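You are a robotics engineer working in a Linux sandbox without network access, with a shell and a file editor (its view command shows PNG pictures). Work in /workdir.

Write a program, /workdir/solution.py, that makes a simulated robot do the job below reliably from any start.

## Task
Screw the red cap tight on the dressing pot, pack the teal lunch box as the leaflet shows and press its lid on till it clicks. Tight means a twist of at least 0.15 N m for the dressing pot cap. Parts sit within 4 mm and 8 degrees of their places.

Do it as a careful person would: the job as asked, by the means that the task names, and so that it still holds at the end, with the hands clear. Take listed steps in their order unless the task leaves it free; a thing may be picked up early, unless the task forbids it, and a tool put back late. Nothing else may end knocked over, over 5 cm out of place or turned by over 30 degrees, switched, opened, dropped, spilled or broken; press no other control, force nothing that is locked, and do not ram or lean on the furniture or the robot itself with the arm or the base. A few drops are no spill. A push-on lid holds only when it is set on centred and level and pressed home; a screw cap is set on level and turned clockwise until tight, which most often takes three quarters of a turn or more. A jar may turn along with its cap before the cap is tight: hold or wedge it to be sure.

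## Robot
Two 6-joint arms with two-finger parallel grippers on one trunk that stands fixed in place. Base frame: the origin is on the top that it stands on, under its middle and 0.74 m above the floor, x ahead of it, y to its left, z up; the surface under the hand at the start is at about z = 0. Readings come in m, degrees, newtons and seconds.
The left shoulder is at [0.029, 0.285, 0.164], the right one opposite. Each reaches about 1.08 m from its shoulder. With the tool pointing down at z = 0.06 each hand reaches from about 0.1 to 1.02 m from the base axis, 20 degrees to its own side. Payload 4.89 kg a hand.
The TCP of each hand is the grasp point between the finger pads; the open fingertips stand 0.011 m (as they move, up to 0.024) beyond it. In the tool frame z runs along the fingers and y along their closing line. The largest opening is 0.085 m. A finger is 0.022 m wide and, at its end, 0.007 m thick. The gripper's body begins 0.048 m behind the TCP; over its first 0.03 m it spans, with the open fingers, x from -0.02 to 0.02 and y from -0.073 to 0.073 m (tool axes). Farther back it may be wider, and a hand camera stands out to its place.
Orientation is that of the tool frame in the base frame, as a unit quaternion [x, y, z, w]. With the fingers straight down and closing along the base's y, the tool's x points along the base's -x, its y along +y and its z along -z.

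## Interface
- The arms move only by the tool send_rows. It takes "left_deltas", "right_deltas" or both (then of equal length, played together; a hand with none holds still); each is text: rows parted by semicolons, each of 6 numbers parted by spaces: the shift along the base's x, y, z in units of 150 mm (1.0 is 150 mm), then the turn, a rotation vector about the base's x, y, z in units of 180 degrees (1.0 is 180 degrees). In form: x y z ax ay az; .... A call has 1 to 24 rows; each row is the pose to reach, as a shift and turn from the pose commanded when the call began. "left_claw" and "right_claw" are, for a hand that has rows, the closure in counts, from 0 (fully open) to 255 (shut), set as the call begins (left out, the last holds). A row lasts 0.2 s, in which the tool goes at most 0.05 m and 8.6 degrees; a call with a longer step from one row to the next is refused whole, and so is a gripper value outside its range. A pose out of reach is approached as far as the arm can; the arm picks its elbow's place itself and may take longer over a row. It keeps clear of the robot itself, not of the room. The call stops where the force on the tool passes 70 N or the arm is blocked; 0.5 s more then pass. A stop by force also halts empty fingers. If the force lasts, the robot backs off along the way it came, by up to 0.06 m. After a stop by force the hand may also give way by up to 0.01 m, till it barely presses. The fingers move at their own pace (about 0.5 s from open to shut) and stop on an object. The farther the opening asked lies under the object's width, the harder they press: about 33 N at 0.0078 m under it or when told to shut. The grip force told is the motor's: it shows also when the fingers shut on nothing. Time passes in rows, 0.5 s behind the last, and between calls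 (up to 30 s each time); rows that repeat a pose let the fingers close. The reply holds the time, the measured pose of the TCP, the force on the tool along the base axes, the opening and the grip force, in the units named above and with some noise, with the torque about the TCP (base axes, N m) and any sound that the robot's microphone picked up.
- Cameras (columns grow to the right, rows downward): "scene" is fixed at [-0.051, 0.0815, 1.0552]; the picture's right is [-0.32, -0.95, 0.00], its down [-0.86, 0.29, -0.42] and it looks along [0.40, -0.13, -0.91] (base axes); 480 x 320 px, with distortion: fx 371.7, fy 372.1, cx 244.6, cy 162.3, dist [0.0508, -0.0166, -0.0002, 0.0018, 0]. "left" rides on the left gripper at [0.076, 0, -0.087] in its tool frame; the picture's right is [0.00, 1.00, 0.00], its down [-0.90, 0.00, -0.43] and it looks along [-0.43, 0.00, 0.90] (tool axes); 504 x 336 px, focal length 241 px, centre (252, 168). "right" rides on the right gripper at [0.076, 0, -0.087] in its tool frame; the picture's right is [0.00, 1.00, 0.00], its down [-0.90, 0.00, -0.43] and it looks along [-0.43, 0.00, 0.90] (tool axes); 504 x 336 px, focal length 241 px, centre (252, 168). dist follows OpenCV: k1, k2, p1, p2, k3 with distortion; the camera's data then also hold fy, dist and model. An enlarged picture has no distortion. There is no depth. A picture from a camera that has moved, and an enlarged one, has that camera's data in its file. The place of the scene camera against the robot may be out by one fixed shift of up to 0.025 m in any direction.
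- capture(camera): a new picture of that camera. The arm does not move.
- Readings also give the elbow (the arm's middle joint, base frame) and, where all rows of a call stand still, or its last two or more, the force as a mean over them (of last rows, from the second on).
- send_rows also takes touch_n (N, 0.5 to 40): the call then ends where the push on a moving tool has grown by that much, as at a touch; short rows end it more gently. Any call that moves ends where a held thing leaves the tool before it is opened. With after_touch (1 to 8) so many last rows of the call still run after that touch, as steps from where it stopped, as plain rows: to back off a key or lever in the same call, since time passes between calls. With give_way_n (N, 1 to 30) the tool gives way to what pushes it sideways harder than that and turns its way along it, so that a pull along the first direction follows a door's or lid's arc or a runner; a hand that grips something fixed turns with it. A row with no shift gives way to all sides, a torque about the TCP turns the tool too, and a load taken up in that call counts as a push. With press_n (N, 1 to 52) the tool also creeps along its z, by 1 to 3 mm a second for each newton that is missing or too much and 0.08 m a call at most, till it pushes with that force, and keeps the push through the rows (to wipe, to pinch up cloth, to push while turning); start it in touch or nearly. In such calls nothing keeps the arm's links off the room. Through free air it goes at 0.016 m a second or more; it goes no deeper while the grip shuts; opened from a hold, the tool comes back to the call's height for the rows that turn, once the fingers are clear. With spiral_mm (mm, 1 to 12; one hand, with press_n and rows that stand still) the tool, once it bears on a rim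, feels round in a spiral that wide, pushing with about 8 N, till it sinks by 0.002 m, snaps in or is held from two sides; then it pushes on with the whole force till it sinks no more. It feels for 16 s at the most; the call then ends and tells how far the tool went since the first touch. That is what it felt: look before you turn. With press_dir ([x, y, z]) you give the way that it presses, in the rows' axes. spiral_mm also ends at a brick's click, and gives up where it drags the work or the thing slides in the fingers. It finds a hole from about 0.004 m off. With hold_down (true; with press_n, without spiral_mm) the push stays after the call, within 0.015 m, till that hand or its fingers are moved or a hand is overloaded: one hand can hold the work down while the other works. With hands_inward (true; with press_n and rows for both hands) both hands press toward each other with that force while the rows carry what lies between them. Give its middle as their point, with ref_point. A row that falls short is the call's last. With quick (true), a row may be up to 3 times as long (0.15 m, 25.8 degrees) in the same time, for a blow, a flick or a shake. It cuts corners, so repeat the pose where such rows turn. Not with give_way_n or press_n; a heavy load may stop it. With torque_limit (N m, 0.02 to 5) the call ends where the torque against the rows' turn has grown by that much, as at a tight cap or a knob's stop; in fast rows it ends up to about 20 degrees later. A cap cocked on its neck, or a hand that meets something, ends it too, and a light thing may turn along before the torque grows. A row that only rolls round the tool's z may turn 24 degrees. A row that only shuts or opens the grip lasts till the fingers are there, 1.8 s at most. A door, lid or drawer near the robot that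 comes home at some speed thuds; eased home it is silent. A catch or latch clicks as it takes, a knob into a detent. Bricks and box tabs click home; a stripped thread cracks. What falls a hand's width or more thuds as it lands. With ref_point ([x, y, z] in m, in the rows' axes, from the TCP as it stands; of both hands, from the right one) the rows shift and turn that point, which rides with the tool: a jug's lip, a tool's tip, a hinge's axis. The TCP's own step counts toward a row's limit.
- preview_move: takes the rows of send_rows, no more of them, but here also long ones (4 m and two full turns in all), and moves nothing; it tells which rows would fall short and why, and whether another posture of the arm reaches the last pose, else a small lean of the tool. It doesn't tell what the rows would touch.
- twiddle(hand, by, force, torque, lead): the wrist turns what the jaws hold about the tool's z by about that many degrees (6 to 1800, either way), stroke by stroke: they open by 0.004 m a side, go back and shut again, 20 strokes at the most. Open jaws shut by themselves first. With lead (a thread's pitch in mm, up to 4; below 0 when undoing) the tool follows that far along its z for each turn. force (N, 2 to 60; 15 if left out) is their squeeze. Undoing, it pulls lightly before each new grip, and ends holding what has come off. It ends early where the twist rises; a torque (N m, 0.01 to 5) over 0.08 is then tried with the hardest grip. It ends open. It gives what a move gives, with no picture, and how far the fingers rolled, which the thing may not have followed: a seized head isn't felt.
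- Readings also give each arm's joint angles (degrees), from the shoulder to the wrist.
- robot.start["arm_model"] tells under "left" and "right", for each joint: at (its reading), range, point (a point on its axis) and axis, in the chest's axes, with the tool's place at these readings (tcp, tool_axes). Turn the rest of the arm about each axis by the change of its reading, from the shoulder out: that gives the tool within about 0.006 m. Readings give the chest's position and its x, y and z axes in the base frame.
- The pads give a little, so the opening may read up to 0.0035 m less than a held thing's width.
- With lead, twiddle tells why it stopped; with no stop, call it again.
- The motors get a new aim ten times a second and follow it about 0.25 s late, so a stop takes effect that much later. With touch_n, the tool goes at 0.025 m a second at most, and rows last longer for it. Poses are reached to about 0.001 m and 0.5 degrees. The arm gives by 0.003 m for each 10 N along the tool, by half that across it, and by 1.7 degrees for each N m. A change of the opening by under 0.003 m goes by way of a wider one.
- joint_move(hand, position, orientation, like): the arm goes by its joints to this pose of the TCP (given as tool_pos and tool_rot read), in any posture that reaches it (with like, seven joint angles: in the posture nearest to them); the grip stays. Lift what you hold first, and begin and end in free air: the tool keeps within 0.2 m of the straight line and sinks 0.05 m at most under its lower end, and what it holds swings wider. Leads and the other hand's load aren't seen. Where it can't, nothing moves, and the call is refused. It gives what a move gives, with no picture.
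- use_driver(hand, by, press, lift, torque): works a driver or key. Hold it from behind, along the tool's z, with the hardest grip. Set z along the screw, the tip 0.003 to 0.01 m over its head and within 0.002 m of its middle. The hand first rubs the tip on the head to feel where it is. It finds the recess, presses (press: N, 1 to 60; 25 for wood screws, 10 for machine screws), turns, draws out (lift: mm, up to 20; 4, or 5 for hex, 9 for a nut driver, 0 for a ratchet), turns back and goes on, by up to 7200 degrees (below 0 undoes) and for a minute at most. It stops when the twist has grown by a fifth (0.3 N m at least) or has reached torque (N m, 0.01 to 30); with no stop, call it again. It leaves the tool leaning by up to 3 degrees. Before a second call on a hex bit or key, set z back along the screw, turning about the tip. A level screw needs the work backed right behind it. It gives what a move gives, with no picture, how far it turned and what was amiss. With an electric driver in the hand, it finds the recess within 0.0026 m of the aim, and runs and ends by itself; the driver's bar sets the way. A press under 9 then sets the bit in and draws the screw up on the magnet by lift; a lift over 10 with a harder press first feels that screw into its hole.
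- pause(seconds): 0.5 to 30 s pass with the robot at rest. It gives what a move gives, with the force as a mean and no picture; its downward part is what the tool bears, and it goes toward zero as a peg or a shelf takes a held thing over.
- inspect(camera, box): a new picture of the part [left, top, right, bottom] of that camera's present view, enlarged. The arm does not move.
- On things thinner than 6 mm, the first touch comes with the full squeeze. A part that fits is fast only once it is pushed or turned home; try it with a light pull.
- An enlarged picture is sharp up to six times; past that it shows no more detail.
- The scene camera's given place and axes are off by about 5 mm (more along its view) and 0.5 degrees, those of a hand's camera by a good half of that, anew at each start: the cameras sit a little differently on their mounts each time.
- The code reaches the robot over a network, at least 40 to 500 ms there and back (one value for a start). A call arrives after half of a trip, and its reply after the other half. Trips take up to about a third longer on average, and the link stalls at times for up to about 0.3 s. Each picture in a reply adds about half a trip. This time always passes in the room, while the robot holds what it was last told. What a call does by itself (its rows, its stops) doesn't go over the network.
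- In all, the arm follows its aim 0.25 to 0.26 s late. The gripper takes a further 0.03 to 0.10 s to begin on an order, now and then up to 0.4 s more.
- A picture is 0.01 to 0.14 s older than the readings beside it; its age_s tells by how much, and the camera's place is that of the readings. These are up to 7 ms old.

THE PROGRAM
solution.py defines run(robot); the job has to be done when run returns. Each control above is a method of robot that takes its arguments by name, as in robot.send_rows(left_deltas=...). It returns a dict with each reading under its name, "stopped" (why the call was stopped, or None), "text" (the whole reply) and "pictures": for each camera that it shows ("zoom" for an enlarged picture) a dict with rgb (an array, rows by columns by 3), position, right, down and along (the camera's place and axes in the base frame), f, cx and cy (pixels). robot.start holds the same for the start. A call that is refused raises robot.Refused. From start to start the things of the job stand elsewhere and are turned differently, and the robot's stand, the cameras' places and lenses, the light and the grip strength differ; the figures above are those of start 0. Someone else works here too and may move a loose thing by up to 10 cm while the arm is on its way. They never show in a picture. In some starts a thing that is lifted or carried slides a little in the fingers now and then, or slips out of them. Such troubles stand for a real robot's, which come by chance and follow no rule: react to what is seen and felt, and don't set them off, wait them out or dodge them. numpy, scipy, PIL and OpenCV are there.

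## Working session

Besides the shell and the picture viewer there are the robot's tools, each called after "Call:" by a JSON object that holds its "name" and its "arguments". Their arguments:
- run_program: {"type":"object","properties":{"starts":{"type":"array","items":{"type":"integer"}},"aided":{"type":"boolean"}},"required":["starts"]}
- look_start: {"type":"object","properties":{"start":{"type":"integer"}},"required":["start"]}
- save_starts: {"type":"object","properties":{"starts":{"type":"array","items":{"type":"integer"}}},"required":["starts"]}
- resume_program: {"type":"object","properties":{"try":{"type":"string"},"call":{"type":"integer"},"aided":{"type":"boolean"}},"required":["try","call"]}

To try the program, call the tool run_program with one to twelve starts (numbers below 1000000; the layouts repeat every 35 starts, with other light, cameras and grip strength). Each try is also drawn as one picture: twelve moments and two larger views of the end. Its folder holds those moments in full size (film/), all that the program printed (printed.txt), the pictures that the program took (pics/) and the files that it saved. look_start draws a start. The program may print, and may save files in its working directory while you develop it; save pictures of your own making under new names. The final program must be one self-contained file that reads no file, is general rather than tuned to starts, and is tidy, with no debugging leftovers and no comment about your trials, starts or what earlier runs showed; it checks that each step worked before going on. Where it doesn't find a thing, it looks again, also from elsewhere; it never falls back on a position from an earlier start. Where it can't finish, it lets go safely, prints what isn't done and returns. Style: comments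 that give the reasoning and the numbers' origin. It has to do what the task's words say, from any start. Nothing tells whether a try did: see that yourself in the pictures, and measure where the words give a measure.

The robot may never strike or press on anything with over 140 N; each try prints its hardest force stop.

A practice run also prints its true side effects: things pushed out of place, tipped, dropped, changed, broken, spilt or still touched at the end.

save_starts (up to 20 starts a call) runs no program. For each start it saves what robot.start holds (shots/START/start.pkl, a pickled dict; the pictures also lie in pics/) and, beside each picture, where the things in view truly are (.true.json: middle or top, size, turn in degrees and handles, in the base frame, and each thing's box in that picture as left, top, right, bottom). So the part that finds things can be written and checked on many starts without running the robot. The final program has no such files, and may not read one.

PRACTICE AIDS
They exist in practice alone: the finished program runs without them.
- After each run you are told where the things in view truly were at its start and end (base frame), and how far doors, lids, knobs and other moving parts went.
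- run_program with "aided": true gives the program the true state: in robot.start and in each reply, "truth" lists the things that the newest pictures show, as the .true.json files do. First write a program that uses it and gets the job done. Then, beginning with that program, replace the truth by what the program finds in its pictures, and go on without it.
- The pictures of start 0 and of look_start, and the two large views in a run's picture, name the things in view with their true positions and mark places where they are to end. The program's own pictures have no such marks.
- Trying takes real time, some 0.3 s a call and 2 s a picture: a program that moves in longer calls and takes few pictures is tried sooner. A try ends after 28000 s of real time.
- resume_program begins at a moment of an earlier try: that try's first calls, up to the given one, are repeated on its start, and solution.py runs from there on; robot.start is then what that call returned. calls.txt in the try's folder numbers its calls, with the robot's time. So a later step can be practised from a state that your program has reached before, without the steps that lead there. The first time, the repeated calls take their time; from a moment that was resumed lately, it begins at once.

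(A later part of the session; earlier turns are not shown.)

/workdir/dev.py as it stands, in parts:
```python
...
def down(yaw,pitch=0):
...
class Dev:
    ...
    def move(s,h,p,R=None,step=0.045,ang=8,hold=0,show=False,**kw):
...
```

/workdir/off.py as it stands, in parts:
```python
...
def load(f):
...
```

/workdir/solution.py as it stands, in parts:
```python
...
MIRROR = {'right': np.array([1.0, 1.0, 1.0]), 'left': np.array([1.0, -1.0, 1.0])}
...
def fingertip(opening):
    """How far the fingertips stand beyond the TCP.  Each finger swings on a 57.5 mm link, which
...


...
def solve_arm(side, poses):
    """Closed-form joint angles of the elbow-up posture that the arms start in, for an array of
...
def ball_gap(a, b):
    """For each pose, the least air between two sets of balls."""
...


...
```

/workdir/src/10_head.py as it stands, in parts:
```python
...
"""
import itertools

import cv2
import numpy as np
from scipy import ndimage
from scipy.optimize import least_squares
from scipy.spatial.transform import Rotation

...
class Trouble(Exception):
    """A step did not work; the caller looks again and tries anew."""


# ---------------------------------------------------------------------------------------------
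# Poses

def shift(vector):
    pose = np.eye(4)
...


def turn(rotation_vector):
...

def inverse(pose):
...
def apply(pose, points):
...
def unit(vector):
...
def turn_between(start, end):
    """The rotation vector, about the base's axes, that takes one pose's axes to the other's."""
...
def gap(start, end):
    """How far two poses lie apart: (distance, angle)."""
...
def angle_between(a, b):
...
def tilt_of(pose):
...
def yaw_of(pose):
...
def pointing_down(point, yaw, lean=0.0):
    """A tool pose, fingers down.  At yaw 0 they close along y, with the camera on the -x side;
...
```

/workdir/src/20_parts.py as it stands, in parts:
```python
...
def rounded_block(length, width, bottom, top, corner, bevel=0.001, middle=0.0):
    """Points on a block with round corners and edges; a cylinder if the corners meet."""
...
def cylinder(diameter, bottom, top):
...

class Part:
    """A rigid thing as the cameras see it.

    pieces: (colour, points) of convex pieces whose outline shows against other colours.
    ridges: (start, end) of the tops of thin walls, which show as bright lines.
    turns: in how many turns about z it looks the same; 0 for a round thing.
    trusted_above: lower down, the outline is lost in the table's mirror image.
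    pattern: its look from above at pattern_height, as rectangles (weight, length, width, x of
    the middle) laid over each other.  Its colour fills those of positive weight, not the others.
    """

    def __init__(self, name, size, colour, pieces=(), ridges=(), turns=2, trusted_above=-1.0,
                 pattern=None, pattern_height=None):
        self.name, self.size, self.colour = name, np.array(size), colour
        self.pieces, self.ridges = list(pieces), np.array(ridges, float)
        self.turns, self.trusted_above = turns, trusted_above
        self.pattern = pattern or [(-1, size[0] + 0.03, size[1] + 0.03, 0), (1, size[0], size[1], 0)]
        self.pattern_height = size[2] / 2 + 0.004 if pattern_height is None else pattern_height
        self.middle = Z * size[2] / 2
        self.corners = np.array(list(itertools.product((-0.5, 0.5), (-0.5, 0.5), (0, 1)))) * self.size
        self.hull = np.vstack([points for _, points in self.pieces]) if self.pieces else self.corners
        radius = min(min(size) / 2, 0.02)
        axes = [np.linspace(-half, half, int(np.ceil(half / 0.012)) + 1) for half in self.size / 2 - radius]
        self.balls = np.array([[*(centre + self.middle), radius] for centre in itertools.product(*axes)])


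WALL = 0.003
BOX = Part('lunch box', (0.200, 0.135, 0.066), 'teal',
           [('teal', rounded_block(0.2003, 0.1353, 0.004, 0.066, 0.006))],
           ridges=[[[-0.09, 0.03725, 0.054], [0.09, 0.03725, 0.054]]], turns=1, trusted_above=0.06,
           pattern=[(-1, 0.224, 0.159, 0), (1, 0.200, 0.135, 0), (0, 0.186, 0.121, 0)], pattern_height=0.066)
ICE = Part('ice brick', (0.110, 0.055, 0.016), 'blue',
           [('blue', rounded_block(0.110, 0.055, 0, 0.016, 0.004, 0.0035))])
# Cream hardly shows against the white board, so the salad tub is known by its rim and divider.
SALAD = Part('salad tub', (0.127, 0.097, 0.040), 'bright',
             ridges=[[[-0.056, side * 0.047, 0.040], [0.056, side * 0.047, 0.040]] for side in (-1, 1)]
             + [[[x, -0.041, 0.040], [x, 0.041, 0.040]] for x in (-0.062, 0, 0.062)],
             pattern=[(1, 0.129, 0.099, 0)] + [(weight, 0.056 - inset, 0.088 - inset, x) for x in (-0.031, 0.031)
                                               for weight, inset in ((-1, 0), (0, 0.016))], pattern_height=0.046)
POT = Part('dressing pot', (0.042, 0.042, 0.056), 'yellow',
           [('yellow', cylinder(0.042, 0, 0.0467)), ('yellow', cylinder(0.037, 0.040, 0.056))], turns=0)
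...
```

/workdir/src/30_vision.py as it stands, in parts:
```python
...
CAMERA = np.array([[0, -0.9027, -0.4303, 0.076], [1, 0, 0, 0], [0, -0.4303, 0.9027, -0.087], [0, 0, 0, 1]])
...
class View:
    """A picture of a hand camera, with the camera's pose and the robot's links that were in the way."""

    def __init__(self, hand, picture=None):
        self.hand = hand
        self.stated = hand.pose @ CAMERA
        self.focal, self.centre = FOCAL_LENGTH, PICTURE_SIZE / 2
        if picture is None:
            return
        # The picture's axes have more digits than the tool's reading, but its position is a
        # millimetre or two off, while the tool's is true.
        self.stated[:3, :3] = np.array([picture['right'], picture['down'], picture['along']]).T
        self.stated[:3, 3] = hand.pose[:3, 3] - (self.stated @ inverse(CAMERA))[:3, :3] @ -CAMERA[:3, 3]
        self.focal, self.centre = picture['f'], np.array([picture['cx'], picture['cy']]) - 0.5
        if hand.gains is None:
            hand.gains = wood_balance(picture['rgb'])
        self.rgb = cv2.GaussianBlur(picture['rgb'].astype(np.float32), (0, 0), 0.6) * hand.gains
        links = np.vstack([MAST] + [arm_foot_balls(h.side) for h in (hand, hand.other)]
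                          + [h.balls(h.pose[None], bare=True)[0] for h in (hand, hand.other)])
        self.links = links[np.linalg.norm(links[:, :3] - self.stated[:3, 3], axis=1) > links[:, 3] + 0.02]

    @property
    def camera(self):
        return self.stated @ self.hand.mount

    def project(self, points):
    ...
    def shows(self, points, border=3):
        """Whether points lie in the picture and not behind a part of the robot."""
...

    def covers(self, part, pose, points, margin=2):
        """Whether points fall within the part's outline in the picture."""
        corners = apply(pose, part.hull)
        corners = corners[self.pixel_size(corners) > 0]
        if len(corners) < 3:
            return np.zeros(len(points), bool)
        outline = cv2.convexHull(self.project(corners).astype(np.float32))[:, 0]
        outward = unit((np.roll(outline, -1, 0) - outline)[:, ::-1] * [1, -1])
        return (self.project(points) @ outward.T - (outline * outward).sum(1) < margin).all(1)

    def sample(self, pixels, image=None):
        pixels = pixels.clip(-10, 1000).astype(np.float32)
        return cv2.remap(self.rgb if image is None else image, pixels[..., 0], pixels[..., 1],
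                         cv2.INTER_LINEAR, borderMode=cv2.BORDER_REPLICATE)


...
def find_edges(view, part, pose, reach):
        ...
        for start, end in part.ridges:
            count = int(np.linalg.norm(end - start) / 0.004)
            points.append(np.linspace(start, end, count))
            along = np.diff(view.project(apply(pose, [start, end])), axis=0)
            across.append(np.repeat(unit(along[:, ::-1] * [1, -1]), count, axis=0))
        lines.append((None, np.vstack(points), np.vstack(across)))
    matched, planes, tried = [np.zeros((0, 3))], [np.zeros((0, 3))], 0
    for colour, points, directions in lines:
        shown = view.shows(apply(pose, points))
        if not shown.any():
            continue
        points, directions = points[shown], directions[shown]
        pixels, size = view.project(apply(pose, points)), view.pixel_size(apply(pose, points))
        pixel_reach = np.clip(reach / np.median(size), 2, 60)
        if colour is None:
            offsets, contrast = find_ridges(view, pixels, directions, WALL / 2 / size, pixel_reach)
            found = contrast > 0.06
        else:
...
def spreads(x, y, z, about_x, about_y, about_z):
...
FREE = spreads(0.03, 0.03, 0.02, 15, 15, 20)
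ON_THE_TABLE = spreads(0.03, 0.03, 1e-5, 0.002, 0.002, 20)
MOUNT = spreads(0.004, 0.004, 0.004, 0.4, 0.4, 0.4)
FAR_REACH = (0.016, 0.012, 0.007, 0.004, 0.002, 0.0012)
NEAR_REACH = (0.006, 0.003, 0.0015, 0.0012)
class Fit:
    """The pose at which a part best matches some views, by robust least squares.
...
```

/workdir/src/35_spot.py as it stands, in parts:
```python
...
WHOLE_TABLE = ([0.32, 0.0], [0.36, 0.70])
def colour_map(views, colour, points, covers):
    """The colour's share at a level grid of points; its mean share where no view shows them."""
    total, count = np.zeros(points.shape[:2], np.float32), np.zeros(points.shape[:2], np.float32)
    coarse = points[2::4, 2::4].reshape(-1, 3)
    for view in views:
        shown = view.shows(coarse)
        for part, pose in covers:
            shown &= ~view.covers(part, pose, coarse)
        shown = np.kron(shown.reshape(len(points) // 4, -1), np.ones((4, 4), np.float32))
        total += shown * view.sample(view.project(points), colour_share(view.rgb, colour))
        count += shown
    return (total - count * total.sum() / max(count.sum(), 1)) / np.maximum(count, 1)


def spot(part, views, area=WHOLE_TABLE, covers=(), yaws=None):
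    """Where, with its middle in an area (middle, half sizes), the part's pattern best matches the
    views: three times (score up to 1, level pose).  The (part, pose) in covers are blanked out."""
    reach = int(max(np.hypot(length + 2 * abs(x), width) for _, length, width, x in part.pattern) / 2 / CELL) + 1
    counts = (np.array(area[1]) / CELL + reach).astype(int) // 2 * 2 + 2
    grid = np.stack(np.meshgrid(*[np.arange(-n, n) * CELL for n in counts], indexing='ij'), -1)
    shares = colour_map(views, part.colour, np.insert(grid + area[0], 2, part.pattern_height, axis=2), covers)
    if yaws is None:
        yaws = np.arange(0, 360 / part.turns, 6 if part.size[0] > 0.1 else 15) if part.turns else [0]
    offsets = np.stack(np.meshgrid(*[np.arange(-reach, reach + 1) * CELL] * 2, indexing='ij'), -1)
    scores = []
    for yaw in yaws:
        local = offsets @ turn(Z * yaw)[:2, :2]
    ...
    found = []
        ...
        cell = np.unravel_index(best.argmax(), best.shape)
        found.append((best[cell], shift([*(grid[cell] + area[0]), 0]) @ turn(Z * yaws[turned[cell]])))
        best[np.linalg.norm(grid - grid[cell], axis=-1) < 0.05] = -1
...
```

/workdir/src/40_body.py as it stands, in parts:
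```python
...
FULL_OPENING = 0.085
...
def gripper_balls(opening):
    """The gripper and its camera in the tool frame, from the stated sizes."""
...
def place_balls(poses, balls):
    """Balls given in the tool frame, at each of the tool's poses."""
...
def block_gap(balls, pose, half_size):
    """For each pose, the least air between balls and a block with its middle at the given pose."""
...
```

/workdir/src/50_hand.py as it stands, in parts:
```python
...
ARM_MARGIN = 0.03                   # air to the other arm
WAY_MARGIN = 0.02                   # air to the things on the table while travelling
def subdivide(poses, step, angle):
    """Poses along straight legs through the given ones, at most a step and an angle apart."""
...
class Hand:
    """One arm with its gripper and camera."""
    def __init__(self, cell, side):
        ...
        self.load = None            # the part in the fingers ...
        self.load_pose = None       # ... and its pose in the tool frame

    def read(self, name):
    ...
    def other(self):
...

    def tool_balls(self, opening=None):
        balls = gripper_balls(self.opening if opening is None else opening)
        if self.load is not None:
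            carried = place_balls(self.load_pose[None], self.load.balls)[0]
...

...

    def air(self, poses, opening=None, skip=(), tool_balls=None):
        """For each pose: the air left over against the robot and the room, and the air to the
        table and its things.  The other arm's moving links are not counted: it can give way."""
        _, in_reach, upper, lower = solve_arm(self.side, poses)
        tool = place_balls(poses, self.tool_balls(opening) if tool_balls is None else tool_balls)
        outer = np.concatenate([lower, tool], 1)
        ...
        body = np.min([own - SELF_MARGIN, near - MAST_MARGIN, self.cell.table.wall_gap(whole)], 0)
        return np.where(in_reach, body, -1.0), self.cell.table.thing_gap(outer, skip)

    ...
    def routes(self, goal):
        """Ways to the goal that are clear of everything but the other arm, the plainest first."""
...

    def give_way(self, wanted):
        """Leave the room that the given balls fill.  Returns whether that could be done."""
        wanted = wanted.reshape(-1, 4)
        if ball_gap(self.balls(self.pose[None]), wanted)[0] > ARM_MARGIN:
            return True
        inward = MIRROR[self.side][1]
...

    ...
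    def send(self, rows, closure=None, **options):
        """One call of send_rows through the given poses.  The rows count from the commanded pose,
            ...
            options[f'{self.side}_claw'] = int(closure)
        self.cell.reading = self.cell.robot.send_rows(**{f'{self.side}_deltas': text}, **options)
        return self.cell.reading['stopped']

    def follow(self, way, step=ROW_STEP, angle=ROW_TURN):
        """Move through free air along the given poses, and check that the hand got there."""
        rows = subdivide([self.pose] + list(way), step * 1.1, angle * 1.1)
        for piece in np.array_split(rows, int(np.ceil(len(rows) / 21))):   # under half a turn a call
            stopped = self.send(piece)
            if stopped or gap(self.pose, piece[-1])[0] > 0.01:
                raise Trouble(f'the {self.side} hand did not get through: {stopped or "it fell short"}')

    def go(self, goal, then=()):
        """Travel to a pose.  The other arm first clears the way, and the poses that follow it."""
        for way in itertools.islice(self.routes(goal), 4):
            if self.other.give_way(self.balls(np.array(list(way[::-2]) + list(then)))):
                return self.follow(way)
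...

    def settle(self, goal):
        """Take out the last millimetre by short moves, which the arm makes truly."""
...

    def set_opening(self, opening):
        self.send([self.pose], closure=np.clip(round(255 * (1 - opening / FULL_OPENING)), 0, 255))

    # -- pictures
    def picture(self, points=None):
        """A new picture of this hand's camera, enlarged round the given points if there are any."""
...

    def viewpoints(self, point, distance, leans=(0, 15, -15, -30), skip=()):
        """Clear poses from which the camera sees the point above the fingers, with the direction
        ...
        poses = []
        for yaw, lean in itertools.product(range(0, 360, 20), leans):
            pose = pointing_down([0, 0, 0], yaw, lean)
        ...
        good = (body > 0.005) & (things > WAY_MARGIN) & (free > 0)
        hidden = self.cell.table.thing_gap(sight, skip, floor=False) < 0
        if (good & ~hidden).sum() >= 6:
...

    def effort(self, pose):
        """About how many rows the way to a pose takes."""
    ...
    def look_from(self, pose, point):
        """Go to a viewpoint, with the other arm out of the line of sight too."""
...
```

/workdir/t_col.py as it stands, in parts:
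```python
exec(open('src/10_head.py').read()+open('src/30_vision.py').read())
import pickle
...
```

View /workdir/v/m.png

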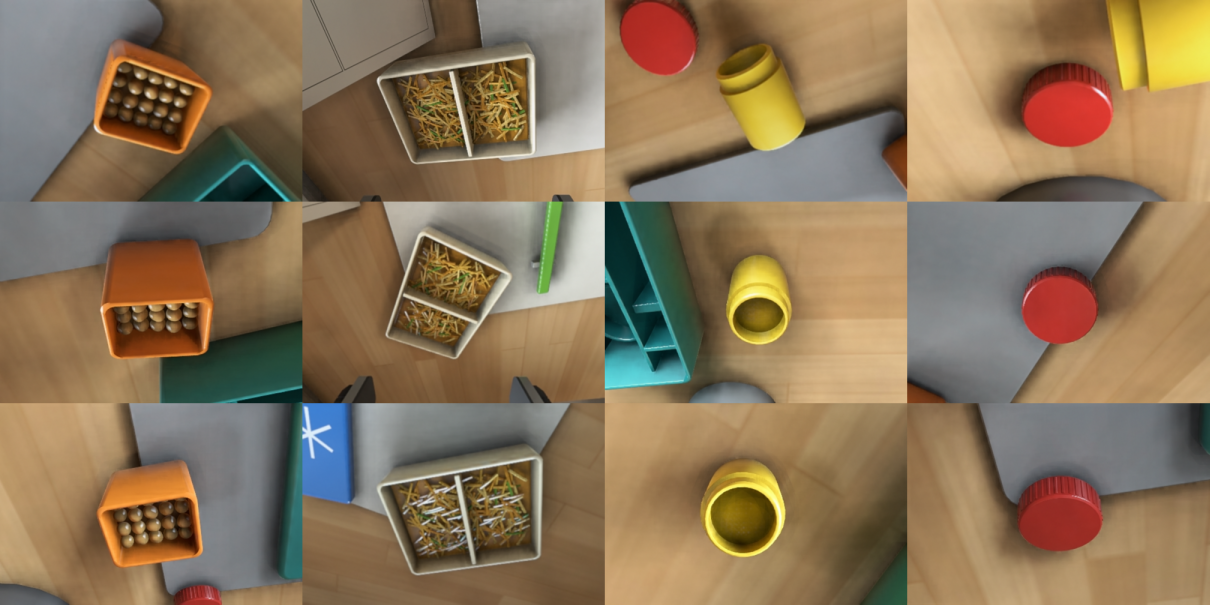

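```bash
cd /workdir; python - <<'E'
import re
p='src/20_parts.py'; s=open(p).read()
a=s.index('class Part:'); 
s=s[:a]+'''class Part:
    """A rigid thing as the cameras see it and the fingers take it.

    pieces: (colour, points) of convex pieces whose outline shows against other colours.
    ridges: (start, end) of the tops of thin walls, which show as bright lines.
    turns: in how many turns about z it looks the same; 0 for a round thing.
    trusted_above: lower down, the outline is lost in the table's mirror image.
    pattern: its look from above at pattern_height, as rectangles (weight, length, width, x of
    the middle) laid over each other.  Its colour fills those of positive weight, not the others.
    marked: 1 if its top has a mouth or a print and its underside is blank, -1 for the reverse.
    topples: rotation vectors to the other ways in which it may come to rest.
    blocks: (low corner, high corner) of what the hands must keep off.
    pinches: (yaw of the tool, width, height of the fingertips, slides along the tool's x); the
    first is the one that it is packed by.
    """

    def __init__(self, name, size, colour, pieces=(), ridges=(), turns=2, trusted_above=-1.0, pattern=None,
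                 pattern_height=None, marked=0, topples=(), blocks=None, pinches=()):
        self.name, self.size, self.colour = name, np.array(size), colour
        self.pieces, self.ridges = list(pieces), np.array(ridges, float)
        self.turns, self.trusted_above = turns, trusted_above
        self.pattern = pattern or [(-1, size[0] + 0.03, size[1] + 0.03, 0), (1, size[0], size[1], 0)]
        self.pattern_height = size[2] / 2 + 0.004 if pattern_height is None else pattern_height
        self.marked, self.topples, self.pinches = marked, topples, pinches
        self.middle, self.radius = Z * size[2] / 2, np.linalg.norm(size) / 2
        self.corners = np.array(list(itertools.product((-0.5, 0.5), (-0.5, 0.5), (0, 1)))) * self.size
        self.hull = np.vstack([points for _, points in self.pieces]) if self.pieces else self.corners
        self.blocks = np.array(blocks or [(self.corners[0], self.corners[-1])])
        radius = min(min(size) / 2, 0.012)
        axes = [np.linspace(-half, half, int(np.ceil(half / 0.016)) + 1) for half in self.size / 2 - radius]
        self.balls = np.array([[*(centre + self.middle), radius] for centre in itertools.product(*axes)])

    def around(self, pose, margin=0.006):
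        """The corners of a block that holds the part with a margin."""
        return apply(pose, self.corners + np.sign(self.corners - self.middle) * margin)


WALL = 0.003
BOX = Part('lunch box', (0.200, 0.135, 0.066), 'teal',
           [('teal', rounded_block(0.2003, 0.1353, 0.004, 0.066, 0.006))],
           ridges=[[[-0.09, 0.03725, 0.054], [0.09, 0.03725, 0.054]]], turns=1, trusted_above=0.06,
           pattern=[(-1, 0.224, 0.159, 0), (1, 0.200, 0.135, 0), (0, 0.186, 0.121, 0)], pattern_height=0.066,
           blocks=[([-0.1, y, 0], [0.1, y + WALL, top]) for y, top in ((-0.0675, 0.066), (0.0358, 0.054), (0.0645, 0.066))]
           + [([x, -0.0675, 0], [x + WALL, end, top])
              for x, end, top in ((-0.1, 0.0675, 0.066), (0.033, 0.036, 0.036), (0.097, 0.0675, 0.066))]
           + [([0.036, -0.016, 0], [0.097, -0.013, 0.036])])
ICE = Part('ice brick', (0.110, 0.055, 0.016), 'blue',
           [('blue', rounded_block(0.110, 0.055, 0, 0.016, 0.004, 0.0035))], marked=1, topples=[X * 90, X * 180],
           pinches=[(0, 0.055, 0.006, (0, -0.012, 0.012))])
# Cream hardly shows against the white board, so the salad tub is known by its rim and divider.
# It is wider than the fingers open, and is carried by that divider.
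SALAD = Part('salad tub', (0.127, 0.097, 0.040), 'bright',
             ridges=[[[-0.056, side * 0.047, 0.040], [0.056, side * 0.047, 0.040]] for side in (-1, 1)]
             + [[[x, -0.041, 0.040], [x, 0.041, 0.040]] for x in (-0.062, 0, 0.062)],
             pattern=[(1, 0.129, 0.099, 0)] + [(weight, 0.056 - inset, 0.088 - inset, x) for x in (-0.031, 0.031)
                                               for weight, inset in ((-1, 0), (0, 0.016))], pattern_height=0.046,
             pinches=[(90, 0.004, 0.025, (0,))])
POT = Part('dressing pot', (0.042, 0.042, 0.056), 'yellow',
           [('yellow', cylinder(0.042, 0, 0.0467)), ('yellow', cylinder(0.037, 0.040, 0.056))], turns=0,
           topples=[Y * 90, Y * 180], pinches=[(0, 0.042, 0.022, (0,))])
CAP = Part('cap', (0.044, 0.044, 0.014), 'red', [('red', cylinder(0.044, 0, 0.014))], turns=0,
           pinches=[(0, 0.044, 0.003, (0,))])
CAP_SEAT = 0.047        # height of the tight cap's lower edge on the pot
CAPPED_POT = Part('capped dressing pot', (0.044, 0.044, CAP_SEAT + 0.014), 'red',
                  [('yellow', cylinder(0.042, 0, CAP_SEAT)), ('red', cylinder(0.044, CAP_SEAT, CAP_SEAT + 0.014))],
                  turns=0, pattern_height=0.05, topples=[Y * 90, Y * 180],
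                  pinches=[(0, 0.044, CAP_SEAT + 0.003, (0,)), (0, 0.042, 0.018, (0,))])
CHICKPEAS = Part('chickpea tub', (0.058, 0.046, 0.056), 'orange',
                 [('orange', np.vstack([rounded_block(0.053, 0.041, 0, 0.004, 0.005, 0.002),
                                        rounded_block(0.058, 0.046, 0.052, 0.056, 0.005, 0.002)]))],
                 marked=1, topples=[X * 90, Y * 90, Y * 180],
                 pinches=[(0, 0.046, 0.044, (0,)), (0, 0.044, 0.022, (0,)), (90, 0.056, 0.022, (0,))])
FORK = Part('fork', (0.145, 0.022, 0.008), 'green',
            [('green', rounded_block(0.104, 0.012, 0, 0.008, 0.002, 0.002, middle=-0.0205)),
             ('green', rounded_block(0.046, 0.022, 0, 0.008, 0.002, 0.002, middle=0.0495))], turns=1,
            pattern=[(-1, 0.165, 0.040, 0), (1, 0.145, 0.014, 0), (1, 0.046, 0.022, 0.0495)], pattern_height=0.02,
            pinches=[(0, 0.012, 0.002, (0, -0.01, 0.01))])
LID_TOP = 0.014
LID = Part('lid', (0.208, 0.142, 0.036), 'teal',
           [('teal', rounded_block(0.208, 0.142, 0, LID_TOP, 0.009, 0.0035)),
            ('handle', rounded_block(0.070, 0.016, LID_TOP - 0.002, 0.036, 0.003, 0.003))],
           pattern=[(-1, 0.232, 0.166, 0), (1, 0.208, 0.142, 0), (-12, 0.070, 0.016, 0)], pattern_height=0.025,
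           blocks=[([-0.104, -0.071, 0], [0.104, 0.071, LID_TOP]), ([-0.035, -0.008, 0], [0.035, 0.008, 0.036])],
           pinches=[(0, 0.016, 0.017, (0,))])

# Two boards lie under the parts; on the white one the fork lies on rests twice as high.
BOARD_TOP = 0.008
GREY_BOARD = Part('grey board', (0.260, 0.240, BOARD_TOP), 'grey')
WHITE_BOARD = Part('white board', (0.260, 0.200, BOARD_TOP), 'grey')
BOARDS = (GREY_BOARD, WHITE_BOARD)
# The leaflet stands across the far side and leans back; its origin is the middle of its foot.
LEAFLET = Part('leaflet', (0.006, 0.420, 0.320), 'grey', pattern_height=0.003,
               pattern=[(-1, 0.07, 0.49, 0), (1, 0.035, 0.425, 0.0175)],
               blocks=[([-0.01, -0.22, 0], [0.05, 0.22, 0.33])])
LEAFLET_LEAN = 33

# The leaflet's steps in their order: each part's place in the box (x, y, z of its underside).
# The fork's tines point to +x.
PLACES = {ICE: (-0.032, -0.0145, 0.004), SALAD: (-0.032, -0.0144, 0.020), CAPPED_POT: (0.0666, 0.0114, 0.004),
          CHICKPEAS: (0.0665, -0.04025, 0.004), FORK: (0, 0.0516, 0.046), LID: (0, 0, 0.056)}


'''
open(p,'w').write(s)

p='src/30_vision.py'; s=open(p).read()
s=s.replace('''    """A picture of a hand camera, with the camera's pose and the robot's links that were in the way."""''','''    """A picture of a hand camera, with the camera's pose and what may have been in its way."""''')
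s=s.replace('''links[:, 3] + 0.02]

''','''links[:, 3] + 0.02]
        self.things = {part: pose for part, pose in hand.cell.table.poses.items() if part not in BOARDS}
        self.things.update({h.load: h.pose @ h.load_pose for h in (hand, hand.other) if h.load})

''')
a=s.index('    def covers('); b=s.index('    def sample(')
s=s[:a]+'''    def crosses(self, things, points, reach=1.0):
        """Whether the lines of sight to points, lengthened by a factor, pass through known things."""
        crossed = np.zeros(len(points), bool)
        for part in things:
            to_part = inverse(self.things[part])
            eye = apply(to_part, self.camera[:3, 3])
            bounds = (part.blocks[:, :, None] - eye) / (apply(to_part, points) - eye + 1e-12)
            enter, leave = bounds.min(1).max(-1), bounds.max(1).min(-1)
            crossed |= ((enter < leave) & (enter < reach) & (leave > 0)).any(0)
        return crossed

'''+s[b:]
s=s.replace('''        shown = view.shows(apply(pose, points))
        if not''','''        shown = view.shows(apply(pose, points)) & ~view.crosses(view.things.keys() - {part}, apply(pose, points))
        if not''')
s=s.rstrip()+'''


def looks_wrong(part, pose, views):
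    """Whether a view shows a blank face where the pose has the marked one, or the reverse."""
    patch = np.stack(np.meshgrid(*[np.linspace(-0.28, 0.28, 40)] * 2, [0.0]), -1).reshape(-1, 3) * min(part.size[:2])
    for view, side in itertools.product(views, (1, -1) if part.marked else ()):
        points = apply(pose, patch + part.middle * (1 + side))
        if (angle_between(view.camera[:3, 3] - points[0], side * pose[:3, 2]) < 60 and view.shows(points).all()
                and not view.crosses(view.things.keys() - {part}, points).any()):
            light = np.log(view.sample(view.project(points).reshape(40, 40, 2)).sum(-1) + 20)
            grain = np.std(light - cv2.GaussianBlur(light, (0, 0), 6))
            if (grain > 0.05) != (side == part.marked):
                return True
    return False


def best_fit(part, views, middle, yaw):
    """Fit a part whose middle and yaw are roughly known, in whichever way it has come to rest."""
    def merit(fit):
        return fit.share - 0.3 * looks_wrong(part, fit.pose, views) - 0.05 * (tilt_of(fit.pose) > 45)

    def fits(rest, yaws):
        return [Fit(part, views, shift(middle) @ turn(Z * angle) @ turn(rest) @ shift(-part.middle)) for angle in yaws]

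    # A nearly square blot tells little about the yaw.
    upright = [0] if not part.turns else yaw + np.arange(0, 360 / part.turns, 180 if part.size[0] > 0.1 else 45)
    best = max(fits(0 * Z, upright), key=merit)
    for rest in part.topples:
        if merit(best) < 0.85:
            best = max([best] + fits(rest, np.arange(0, 360, 45) if abs(rest).max() == 90 else upright), key=merit)
    best = Fit(part, views, best.pose)
    # The tilt of a small or thin part is the least sure; mostly it simply lies flat on something.
    if tilt_of(best.pose) < 12:
        level = turn(Z * yaw_of(best.pose))
        level[:3, 3] = apply(best.pose, part.middle) - part.middle
        height = np.clip(np.round(level[2, 3] / BOARD_TOP), 0, 2) * BOARD_TOP
        flat = Fit(part, views, shift(Z * (height - level[2, 3])) @ level, ON_THE_TABLE, NEAR_REACH)
        if flat.share > best.share - 0.04:
            best = flat
    return best


'''
open(p,'w').write(s)

p='src/35_spot.py'; s=open(p).read()
s=s.replace('''        shown = view.shows(coarse)
        for part, pose in covers:
            shown &= ~view.covers(part, pose, coarse)
''','''        shown = view.shows(coarse) & ~view.crosses(view.things.keys() & covers, coarse, np.inf)
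''')
s=s.replace("def spot(part, views, area=WHOLE_TABLE, covers=(), yaws=None):","def spot(part, views, area=WHOLE_TABLE, yaws=None):")
s=s.replace("  The (part, pose) in covers are blanked out.","")
s=s.replace("    shares = colour_map(","    # The leaflet has pictures of all the parts, and the box and its lid are of one colour.\n    covers = ({LEAFLET, BOX, LID} if part.colour == 'teal' else {LEAFLET}) - {part}\n    shares = colour_map(")
s=s.rstrip()+'''


def meeting_point(views, points):
    """The point nearest to the lines of sight from each view through its point."""
    eyes = [view.camera[:3, 3] for view in views]
    across = [np.eye(3) - np.outer(unit(point - eye), unit(point - eye)) for point, eye in zip(points, eyes)]
    return np.linalg.solve(sum(across), sum(plane @ eye for plane, eye in zip(across, eyes)))


'''
open(p,'w').write(s)
E
cat > src/45_table.py <<'E'
# ---------------------------------------------------------------------------------------------
# What is known of the table

CLUTTER = 0.066     # no loose thing stands higher than the box; the hands travel above this


class Table:
    """The poses of the things as last seen."""

    def __init__(self):
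        self.poses = {}

    @property
    def leaflet_foot(self):
        """The leaflet marks the table's middle.  Until it is found, the room counts as small."""
        return self.poses[LEAFLET][:3, 3] if LEAFLET in self.poses else np.array([0.46, -0.1, 0])

    def wall_gap(self, balls):
        """The window is 0.23 m behind the leaflet's foot, and a wall 0.64 m to its left."""
        x, y, _ = self.leaflet_foot
        return (np.minimum(x + 0.23 - balls[..., 0], y + 0.64 - balls[..., 1]) - balls[..., 3]).min(-1)

    def thing_gap(self, balls, skip=(), floor=CLUTTER):
        """For each pose, the least air between the balls and the things, or a floor at some height."""
        gaps = (balls[..., 2] - balls[..., 3]).min(-1) - floor
        for part, pose in self.poses.items():
            if part not in skip and (floor < CLUTTER or apply(pose, part.corners)[:, 2].max() > CLUTTER + 0.002):
                for low, high in part.blocks:
                    gaps = np.minimum(gaps, block_gap(balls, pose @ shift((low + high) / 2), (high - low) / 2))
        return gaps

    def free_places(self, part, hand, rest):
        """Flat, free places where the part can rest in the given way and the hand has ample room:
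        their poses, and a cost for each that grows as they get tight."""
        x, y, _ = self.leaflet_foot
        spots = np.array(list(itertools.product(np.arange(0.2, x + 0.05, 0.02), y + np.arange(-0.5, 0.51, 0.02), [0.0])))
        reach = np.linalg.norm(spots - hand.foot, axis=1)
        spots = spots[(reach > 0.3) & (reach < 0.62) & (np.linalg.norm(spots, axis=1) > 0.25)
                      & ((spots[:, 0] < x - 0.07) | (np.abs(spots[:, 1] - y) > 0.33))]
        lying = rest @ shift(-part.middle)
        lying[2, 3] -= apply(lying, part.hull)[:, 2].min()
        poses = np.array([turn(Z * yaw) @ lying for yaw in range(0, 360, 30)])[None].repeat(len(spots), 0)
        poses[..., :3, 3] += spots[:, None]
        poses = poses.reshape(-1, 4, 4)
        outline = place_balls(poses, np.insert(part.corners, 3, 0, axis=1))
        # A place lies either well off the boards or well within the grey one.
        inside = np.abs(apply(inverse(self.poses[GREY_BOARD]), outline[..., :3])[..., :2])
        on_board = (inside < GREY_BOARD.size[:2] / 2 - 0.012).all((1, 2))
        poses[on_board, 2, 3] += BOARD_TOP
        balls = place_balls(poses, part.balls)
        flattened = balls * [1, 1, 0, 1]
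        edge = np.min([block_gap(flattened, self.poses[board], board.size / 2) for board in BOARDS], 0)
        air = np.minimum(self.thing_gap(balls, (part, *BOARDS), -1),
                         block_gap(flattened, self.poses[BOX], BOX.size / 2))
        good = (air > 0.012) & (on_board | (edge > 0.014))
        return poses[good], 100 * (0.06 - air[good]).clip(0)


E
python - <<'E'
p='/workdir/src/50_hand.py'; s=open(p).read()
s=s.replace('''        self.load_pose = None       # ... and its pose in the tool frame
''','''        self.load_pose = None       # ... its pose in the tool frame ...
        self.grip = None            # ... and the opening that it was taken with
''')
s=s.replace("def air(self, poses, opening=None, skip=(), tool_balls=None):","def air(self, poses, opening=None, skip=(), floor=CLUTTER):")
s=s.replace('''table and its things.  The other arm's moving links are not counted: it can give way."""''','''table and its things.  The other arm's moving links are not counted: it can give way.
        With an opening given, the hand counts as empty."""''')
s=s.replace("self.tool_balls(opening) if tool_balls is None else tool_balls)","self.tool_balls() if opening is None else gripper_balls(opening))")
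s=s.replace("self.cell.table.thing_gap(outer, skip)","self.cell.table.thing_gap(outer, skip, floor)")
s=s.replace('''    def tool_balls(self, opening=None):
        balls = gripper_balls(self.opening if opening is None else opening)
''','''    def tool_balls(self):
        balls = gripper_balls(self.opening)
''')
s=s.replace("thing_gap(sight, skip, floor=False)","thing_gap(sight, skip, -1)")
s=s.replace('''        self.cell.reading = self.cell.robot.send_rows(**{f'{self.side}_deltas': text}, **options)
        return self.cell.reading['stopped']
''','''        try:
            self.cell.reading = self.cell.robot.send_rows(**{f'{self.side}_deltas': text}, **options)
        except self.cell.robot.Refused as refusal:
            raise Trouble(f'a move was refused: {refusal}') from None
        for hand in (self, self.other):
            if hand.load and hand.opening < hand.grip / 2:
                raise Trouble(f'the {hand.let_go().name} slipped out of the fingers')
        return self.cell.reading['stopped']

    def let_go(self):
        """Note that the load is no longer held.  Returns it."""
        part, self.load = self.load, None
        self.cell.table.poses[part] = self.pose @ self.load_pose
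        return part
''')
s=s.replace('''    def set_opening(self, opening):
        self.send([self.pose], closure=np.clip(round(255 * (1 - opening / FULL_OPENING)), 0, 255))
''','''    def feel(self, goal, force=4):
        """Move straight to a pose, gently.  Returns whether a touch ended the move."""
        return self.send(subdivide([self.pose, goal], max(0.004, gap(self.pose, goal)[0] / 23), 2), touch_n=force) is not None

    def raised(self, pose, balls=None):
        """The pose, lifted if need be so that the hand and its load are clear above the clutter."""
        balls = place_balls(pose[None], self.tool_balls() if balls is None else balls)[0]
        return shift(Z * max(0, CLUTTER + WAY_MARGIN + 0.002 - (balls[:, 2] - balls[:, 3]).min())) @ pose

    def withdraw(self):
        """Get up out of the clutter; empty fingers first go back along their own line."""
        if gap(self.pose, self.raised(self.pose))[0] > 0.003:
            back = self.pose if self.load else self.pose @ shift(-Z * 0.035)
            self.follow([back, self.raised(back)], step=0.02)

    def set_opening(self, opening):
        self.send([self.pose], closure=np.clip(round(255 * (1 - opening / FULL_OPENING)), 0, 255))

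    def grasp(self, width):
        """Shut the fingers and check that they hold something of the given width."""
        self.set_opening(0)
        self.grip = self.opening
        if not max(width - 0.005, width / 2) < self.grip < width + 0.004:
            raise Trouble(f'the fingers shut to {self.grip * 1000:.0f} mm instead of {width * 1000:.0f} mm')
''')
open(p,'w').write(s)
E
grep -n "opening\|stopped" runs/016_start13/calls.txt | head -5; sed -n 1,200p runs/016_start13/printed.txt | cut -c1-230 | grep -v truth | head -60
```

```text
ice brick shut l [346.2 199.7  38.2] yaw -174.0 tilt 0.2 F [-0.5, -1.0, -0.2] T [0.03, 0.01, 0.01] op 0.055 21.2 t 25.4  []
corr [-0.60795089 -0.52553624  0.        ] 0.0
touch l [330.1  57.1  43.7] yaw 91.9 tilt 0.4 F [-0.8, 0.0, -1.2] T [0.05, 0.0, 0.02] op 0.055 21.5 t 47.1 stopped in row 9 (left hand): the force on the tool changed by as much as was asked; the c []
  above seat 11.0
open l [330.3  57.1  47.9] yaw 91.9 tilt 0.3 F [0.0, -0.5, -0.6] T [0.01, -0.01, 0.02] op 0.0604 0.1 t 49.8  []
  in box [-32.5 -13.9  12. ] want [-32.  -14.5   3.5]
salad tub shut l [366.4 334.8  58.4] yaw 29.9 tilt 0.0 F [0.4, 0.1, 0.6] T [-0.03, -0.03, -0.04] op 0.004 19.1 t 64.9  []
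corr [-0.5080118   0.47795371  0.        ] 0.0
touch l [328.7  56.3  70.6] yaw 2.2 tilt 0.2 F [0.0, 0.2, 0.2] T [0.01, -0.04, 0.0] op 0.004 19.4 t 81.0 stopped in row 10 (left hand): the force on the tool changed by as much as was asked; the  []
  above seat 0.8
open l [328.8  56.3  70.6] yaw 2.2 tilt 0.2 F [0.4, -0.9, 0.5] T [0.03, -0.01, 0.01] op 0.0101 0.0 t 84.1  []
  in box [-30.5 -13.9  40. ] want [-32.  -14.4  19.5]
chickpea tub shut r [ 231.  -272.9   79.5] yaw 0.7 tilt 0.3 F [-0.7, -0.6, -0.1] T [0.0, 0.03, 0.05] op 0.0461 21.6 t 99.0  []
corr [1.09533574 0.13580526 0.        ] 0.0
touch r [307.6 -41.9  87.7] yaw -87.9 tilt 0.4 F [0.9, -0.1, 1.3] T [-0.04, 0.01, -0.03] op 0.0456 21.1 t 117.1 stopped in row 9 (right hand): the force on the tool changed by as much as was asked; the  []
  above seat 13.4
open r [307.3 -41.9  89.5] yaw -87.9 tilt 0.5 F [0.5, -0.7, -0.7] T [0.02, -0.02, 0.01] op 0.0507 0.1 t 120.1  []
  in box [ 64.6 -40.3  32. ] want [ 66.5  -40.25   3.5 ]
lunch fork shut l [254.4 282.5  40.3] yaw 86.4 tilt 0.1 F [-0.4, -0.6, -0.1] T [0.0, 0.03, 0.0] op 0.0122 22.4 t 136.8  []
corr [0.46923676 0.76242458 0.        ] 0.0
touch l [395.2  28.2  84.5] yaw 91.9 tilt 0.2 F [-0.1, 1.0, 0.5] T [0.01, 0.03, 0.02] op 0.0122 22.3 t 156.5 stopped in row 7 (left hand): the force on the tool changed by as much as was asked; the c []
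  above seat 14.0
open l [395.6  28.   86.5] yaw 91.9 tilt 0.2 F [-0.6, 0.2, -0.3] T [0.0, 0.01, -0.01] op 0.0172 0.0 t 159.3  []
  in box [-0.2 52.  50. ] want [ 0.  50.5 46. ]
lunch box lid shut r [ 396.4 -264.9   47.8] yaw -89.9 tilt 0.1 F [-0.2, -0.3, 0.9] T [-0.07, 0.16, -0.03] op 0.0162 22.3 t 176.3  []
touch r [350.5  25.6  97.5] yaw -88.1 tilt 0.2 F [0.1, -0.7, 0.4] T [0.02, 0.03, 0.01] op 0.0162 22.3 t 194.5 stopped in row 9 (right hand): the force on the tool changed by as much as was asked; the  []
  above seat 1.0
press 8 r [350.6  25.7  97.5] yaw -88.1 tilt 0.2 F [-1.0, -0.8, 5.1] T [-0.06, 0.04, 0.0] op 0.0162 21.9 t 196.7  []
press 15 r [350.6  26.   97.4] yaw -88.1 tilt 0.2 F [-0.2, -1.2, 12.2] T [-0.09, 0.11, -0.02] op 0.0162 22.1 t 198.8  []
press 20 r [350.2  26.1  96. ] yaw -88.1 tilt 0.2 F [-3.1, -3.1, 17.4] T [-0.15, 0.11, -0.03] op 0.0162 21.9 t 201.0  ['heard: snap']
press 25 r [350.3  26.2  96. ] yaw -88.1 tilt 0.2 F [-4.9, -4.8, 23.2] T [-0.14, 0.13, -0.01] op 0.0162 22.1 t 203.1  []
press 30 r [350.4  26.4  95.7] yaw -88.1 tilt 0.4 F [-3.2, -4.4, 29.0] T [-0.11, 0.15, 0.04] op 0.0162 22.3 t 205.3  []
press 40 r [350.7  26.6  94.4] yaw -88.1 tilt 0.2 F [-5.7, -3.0, 39.0] T [-0.19, 0.28, -0.01] op 0.0162 21.2 t 207.4  []
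press 50 r [350.9  26.7  94.4] yaw -88.1 tilt 0.2 F [-8.4, -5.1, 49.2] T [-0.27, 0.35, 0.0] op 0.0162 21.7 t 209.6  []
open r [351.2  27.3  94.3] yaw -88.1 tilt 0.2 F [0.1, 0.1, 0.2] T [-0.03, -0.03, -0.01] op 0.0218 0.0 t 212.4  []
FELL right [0.35  0.025 0.176] [0.351 0.027 0.194] [ 42.3   7.9   0.  107.4 115.6  90.  130.4] [0.082 0.059] [0.13] ['time: 213.9', "right joints allow a turn about the tool's z of: [40.0, -300.0]"]
TROUBLE the right hand did not get through: it fell short
```

```bash
cd /workdir; python - <<'E'
p='src/10_head.py'; s=open(p).read()
s=s.replace("import itertools\n","import itertools\nfrom collections import namedtuple\n").replace("from scipy.optimize import least_squares\n","")
s=s.replace('''tries anew."""

''','''tries anew."""


class NoWay(Trouble):
    """A hand could not get to where it was sent; another pose may do."""

''',1)
open(p,'w').write(s)

p='src/20_parts.py'; s=open(p).read()
s=s.replace(''', marked=1, topples=[X * 90, X * 180],
           pinches=[(0, 0.055, 0.006,''',''',
           pinches=[(0, 0.055, 0.008,''')
s=s.replace("pattern_height=None, marked=0,","pattern_height=None, base=0.004, marked=0,")
s=s.replace("self.pattern_height = size[2] / 2 + 0.004 if pattern_height is None else pattern_height","self.pattern_height, self.base = size[2] / 2 if pattern_height is None else pattern_height, base")
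s=s.replace("    marked: 1 if","    base: about how high above the table its underside usually lies.\n    marked: 1 if")
s=s.replace("pattern_height=0.066,","pattern_height=0.066, base=0,").replace("pattern_height=0.046,","pattern_height=0.040, base=0.006,")
s=s.replace("turns=0, pattern_height=0.05,","turns=0, pattern_height=0.048,").replace("pattern_height=0.02,","base=0.016,").replace("pattern_height=0.025,","pattern_height=0.016, base=0.008,")
s=s.replace("'grey', pattern_height=0.003,","'grey', pattern_height=0.003, base=0,")
s=s.replace("(0, 0.046, 0.044, (0,))","(0, 0.046, 0.046, (0,))")
s=s.rstrip()+'''
# The cells have no room for the fingers.  Their tips stop at these heights, where the knuckles or
# the tips themselves are just above a wall, and the part slides the rest of the way.
LOWEST_TIPS = {ICE: 0.027, SALAD: 0, CAPPED_POT: 0.0555, CHICKPEAS: 0.067, FORK: 0.067}


'''
open(p,'w').write(s)

p='src/35_spot.py'; s=open(p).read()
s=s.replace("np.insert(grid + area[0], 2, part.pattern_height, axis=2)","np.insert(grid + area[0], 2, height, axis=2)")
s=s.replace("def spot(part, views, area=WHOLE_TABLE, yaws=None):","def spot(part, views, area=WHOLE_TABLE, yaws=None):")
s=s.replace("    grid = np.stack(np.meshgrid(*[np.arange(-n","    height = part.base + part.pattern_height\n    grid = np.stack(np.meshgrid(*[np.arange(-n")
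s=s.replace("shift([*(grid[cell] + area[0]), 0])","shift([*(grid[cell] + area[0]), part.base])")
open(p,'w').write(s)

p='src/30_vision.py'; s=open(p).read()
s=s.replace("MOUNT = spreads","IN_THE_FINGERS = spreads(0.004, 0.0005, 0.004, 0.7, 5, 0.7)     # tool axes; the flat pads fix three\nMOUNT = spreads")
open(p,'w').write(s)

p='src/50_hand.py'; s=open(p).read()
a=s.index("    def go(self"); b=s.index("    def settle(")
s=s[:a]+'''    def go(self, goal, then=(), other_stays=False):
        """Travel to a pose.  The other arm first clears the way, and the poses that follow it."""
        for way in itertools.islice(self.routes(goal), 20 if other_stays else 4):
            wanted = self.balls(np.array(list(way[::-2]) + list(then)))
            if self.other.clear_of(wanted) if other_stays else self.other.give_way(wanted):
                return self.follow(way)
        raise NoWay(f'there is no clear way for the {self.side} hand')

'''+s[b:]
s=s.replace('''    def give_way(self, wanted):''','''    def clear_of(self, balls):
        return ball_gap(self.balls(self.pose[None]), balls.reshape(-1, 4))[0] > ARM_MARGIN

    def give_way(self, wanted):''')
s=s.replace("        if ball_gap(self.balls(self.pose[None]), wanted)[0] > ARM_MARGIN:\n","        if self.clear_of(wanted):\n")
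s=s.replace("raise Trouble(f'the {self.side} hand did not get through","raise NoWay(f'the {self.side} hand did not get through")
s=s.replace("leans=(0, 15, -15, -30), skip=()","skip=()").replace("itertools.product(range(0, 360, 20), leans)","itertools.product(range(0, 360, 20), (13, 0, -15, -30))")
open(p,'w').write(s)
E
cat > src/60_search.py <<'E'
# ---------------------------------------------------------------------------------------------
# Finding things

GOOD_FIT = 0.62     # a true fit finds 0.8 or more of the edges in sight, a false one under half
LOOSE_PARTS = (LID, ICE, SALAD, FORK, CHICKPEAS, POT, CAP)


class Cell:
    """The robot, and what it knows of its table."""

    def __init__(self, robot):
        self.robot, self.reading = robot, robot.start
        self.table = Table()
        self.hands = {side: Hand(self, side) for side in MIRROR}
        self.setbacks = 0
        self.dice = np.random.default_rng(0)

    def whim(self, count=None):
        """Noise for the costs of choices.  It grows with each setback, so that a step is not
        tried in the same way again."""
        return self.dice.normal(0, 1e-6 + 2.0 * min(self.setbacks, 3), count)

    def look_at(self, point, distance, wish, skip=(), hands=None):
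        """Bring an empty hand's camera to a distance from a point, and return that hand.
        wish gives the cost of a tool pose and its direction from the point."""
        options = []
        for hand in hands or [hand for hand in self.hands.values() if not hand.load]:
            for pose, direction in zip(*hand.viewpoints(point, distance, skip)):
                cost = hand.effort(pose) + 60 * np.linalg.norm(point - hand.foot) + wish(pose, direction)
                options.append((cost + self.whim(), hand, pose))
        for _, hand, pose in sorted(options, key=lambda option: option[0])[:8]:
            try:
                hand.look_from(pose, point)
                return hand
            except NoWay:
                continue
        raise Trouble('no camera can get a view of the place')

    def explore(self):
        """Map the table, calibrate the cameras on the box and measure every part."""
        # The hands begin over the leaflet, whose top is 0.27 m high.
        for hand in self.hands.values():
            hand.follow([shift(Z * max(0, 0.36 - hand.pose[2, 3])) @ hand.pose])
        views = []
        for point, yaw, lean in (([0.32, -0.24, 0.38], 0, 22), ([0.30, -0.30, 0.33], 100, 5)):
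            for side, hand in self.hands.items():
                hand.go(pointing_down(point * MIRROR[side] + Z * 0.02 * self.setbacks, yaw * MIRROR[side][1], lean))
            views += [hand.picture() for hand in self.hands.values()]

        def note(part, pose):
            for known in [self.table.poses] + [view.things for view in views if part not in BOARDS]:
                known[part] = pose

        note(LEAFLET, spot(LEAFLET, views, ([0.5, 0], [0.1, 0.25]), np.arange(-6, 7, 2))[0][1] @ turn(Y * LEAFLET_LEAN))
        for board, side in zip(BOARDS, ('right', 'left')):
            note(board, spot(board, views, ([0.33, -0.3 * MIRROR[side][1]], [0.2, 0.25]), np.arange(-15, 16, 3))[0][1]
                 @ shift(-Z * board.base))
        for part in LOOSE_PARTS + (BOX,):
            note(part, spot(part, views)[0][1])
        for hand in self.hands.values():
            self.calibrate(hand)
        for part in LOOSE_PARTS:
            self.locate(part)

    def calibrate(self, hand):
        """Find how the hand's camera sits, from pictures of the box that differ in yaw, distance
        and slant: the box stands flat on the table, and must come out the same in all of them."""
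        box, views = self.table.poses[BOX], []
        for distance, slant in ((0.34, 0), (0.26, 0), (0.30, 28), (0.28, 0)):
            def wish(pose, direction):
                return (2 * abs(angle_between(direction, Z) - slant)
                        + sum(0.6 * max(0, 75 - gap(view.stated, pose @ CAMERA)[1]) for view in views))

            self.look_at(apply(box, Z * BOX.size[2]), distance, wish, (BOX,), [hand])
            if not views:
                box = spot(BOX, [hand.picture()], (box[:2, 3], [0.13, 0.13]))[0][1]
            views.append(hand.picture(BOX.around(box, 0.02)))
        box = max((Fit(BOX, views, box @ turn(Z * yaw), ON_THE_TABLE) for yaw in (0, 180)), key=lambda fit: fit.share).pose
        hand.mount = np.eye(4)
        Fit(BOX, views, box, ON_THE_TABLE, hand=hand)
        # Only the long divider tells the box's two ends apart.
        fit = max((Fit(BOX, views, box @ turn(Z * yaw), ON_THE_TABLE) for yaw in (0, 180)), key=lambda fit: fit.share)
        hand.mount = np.eye(4)
        fit = Fit(BOX, views, fit.pose, ON_THE_TABLE, hand=hand)
        if fit.shares.min() < GOOD_FIT:
            hand.mount = np.eye(4)
            raise Trouble('the pictures of the box do not agree')
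        self.table.poses[BOX] = fit.pose

    def overview(self):
        """New pictures that cover the whole table."""
        def wish(_, direction):
            return 0.5 * angle_between(direction, Z) + 6 * self.dice.normal()

        middle = self.table.leaflet_foot[1]
        return [self.look_at(np.array([x, y, 0]), 0.42, wish).picture()
                for x, y in ((0.35, middle - 0.35), (0.1, -0.2), (0.35, middle), (0.1, 0.2), (0.35, middle + 0.35))]

    def examine(self, part, point):
        """Measure a part near a point from two sides.  Returns the fit, or None if it is not there."""
        views, points = [], []

        def wish(_, direction):
            return (0.4 * abs(angle_between(direction, Z) - 22)
                    + sum(2 * max(0, 32 - angle_between(direction, view.camera[:3, 3] - point)) for view in views))

        for reach in (0.13, 0.05):      # someone may have moved it by 0.1 m
            hand = self.look_at(point, 0.18 + 0.8 * part.radius, wish, (part,))
            score, pose = spot(part, [hand.picture()], (point[:2], [reach, reach]))[0]
            if score < 0.15:
                return None
            point = apply(pose, Z * part.pattern_height)
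            views.append(hand.picture(part.around(pose, 0.02)))
            points.append(point)
        middle = meeting_point(views, points) + part.middle - Z * part.pattern_height
        return best_fit(part, views, middle, yaw_of(pose))

    def locate(self, part):
        """Measure where a part lies now: near where it was last seen, or else anywhere on the table."""
        for search in range(3):
            if search == 0 and part in self.table.poses:
                leads = [self.table.poses[part]]
            else:
                leads = [pose for score, pose in spot(part, self.overview()) if score > 0.2]
            for pose in leads:
                for _ in range(2):
                    point = apply(pose, part.middle)
                    fit = self.examine(part, np.append(point[:2], min(point[2], CLUTTER)))
                    if fit is None:
                        break
                    if fit.share > GOOD_FIT and fit.shares.min() > 0.45 and fit.doubt[:3].max() < 0.0015:
                        self.table.poses[part] = fit.pose
                        return fit.pose
                    pose = fit.pose if fit.share > 0.3 else pose
        raise Trouble(f'the {part.name} is nowhere to be seen')

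    def look_into_box(self, parts):
        """Measure the box and parts that should sit in it.  Returns the fit of each."""
        box, views = self.table.poses[BOX], []
        point = apply(box, np.mean([PLACES[part] + part.middle for part in parts], 0))

        def wish(_, direction):
            return (abs(angle_between(direction, Z) - 13)
                    + sum(2 * max(0, 22 - angle_between(direction, view.camera[:3, 3] - point)) for view in views))

        for _ in range(2):
            views.append(self.look_at(point, 0.27, wish, (BOX, *PLACES)).picture(BOX.around(box)))
        if LID not in parts:
            fit = Fit(BOX, views, box, ON_THE_TABLE)
            if fit.share < GOOD_FIT:
                raise Trouble('the box is not where it was')
            self.table.move_box(fit.pose)
        return [Fit(part, views, self.table.place_of(part), FREE, FAR_REACH[2:]) for part in parts]


E
cat > src/70_handle.py <<'E'
# ---------------------------------------------------------------------------------------------
# Taking things up and setting them down

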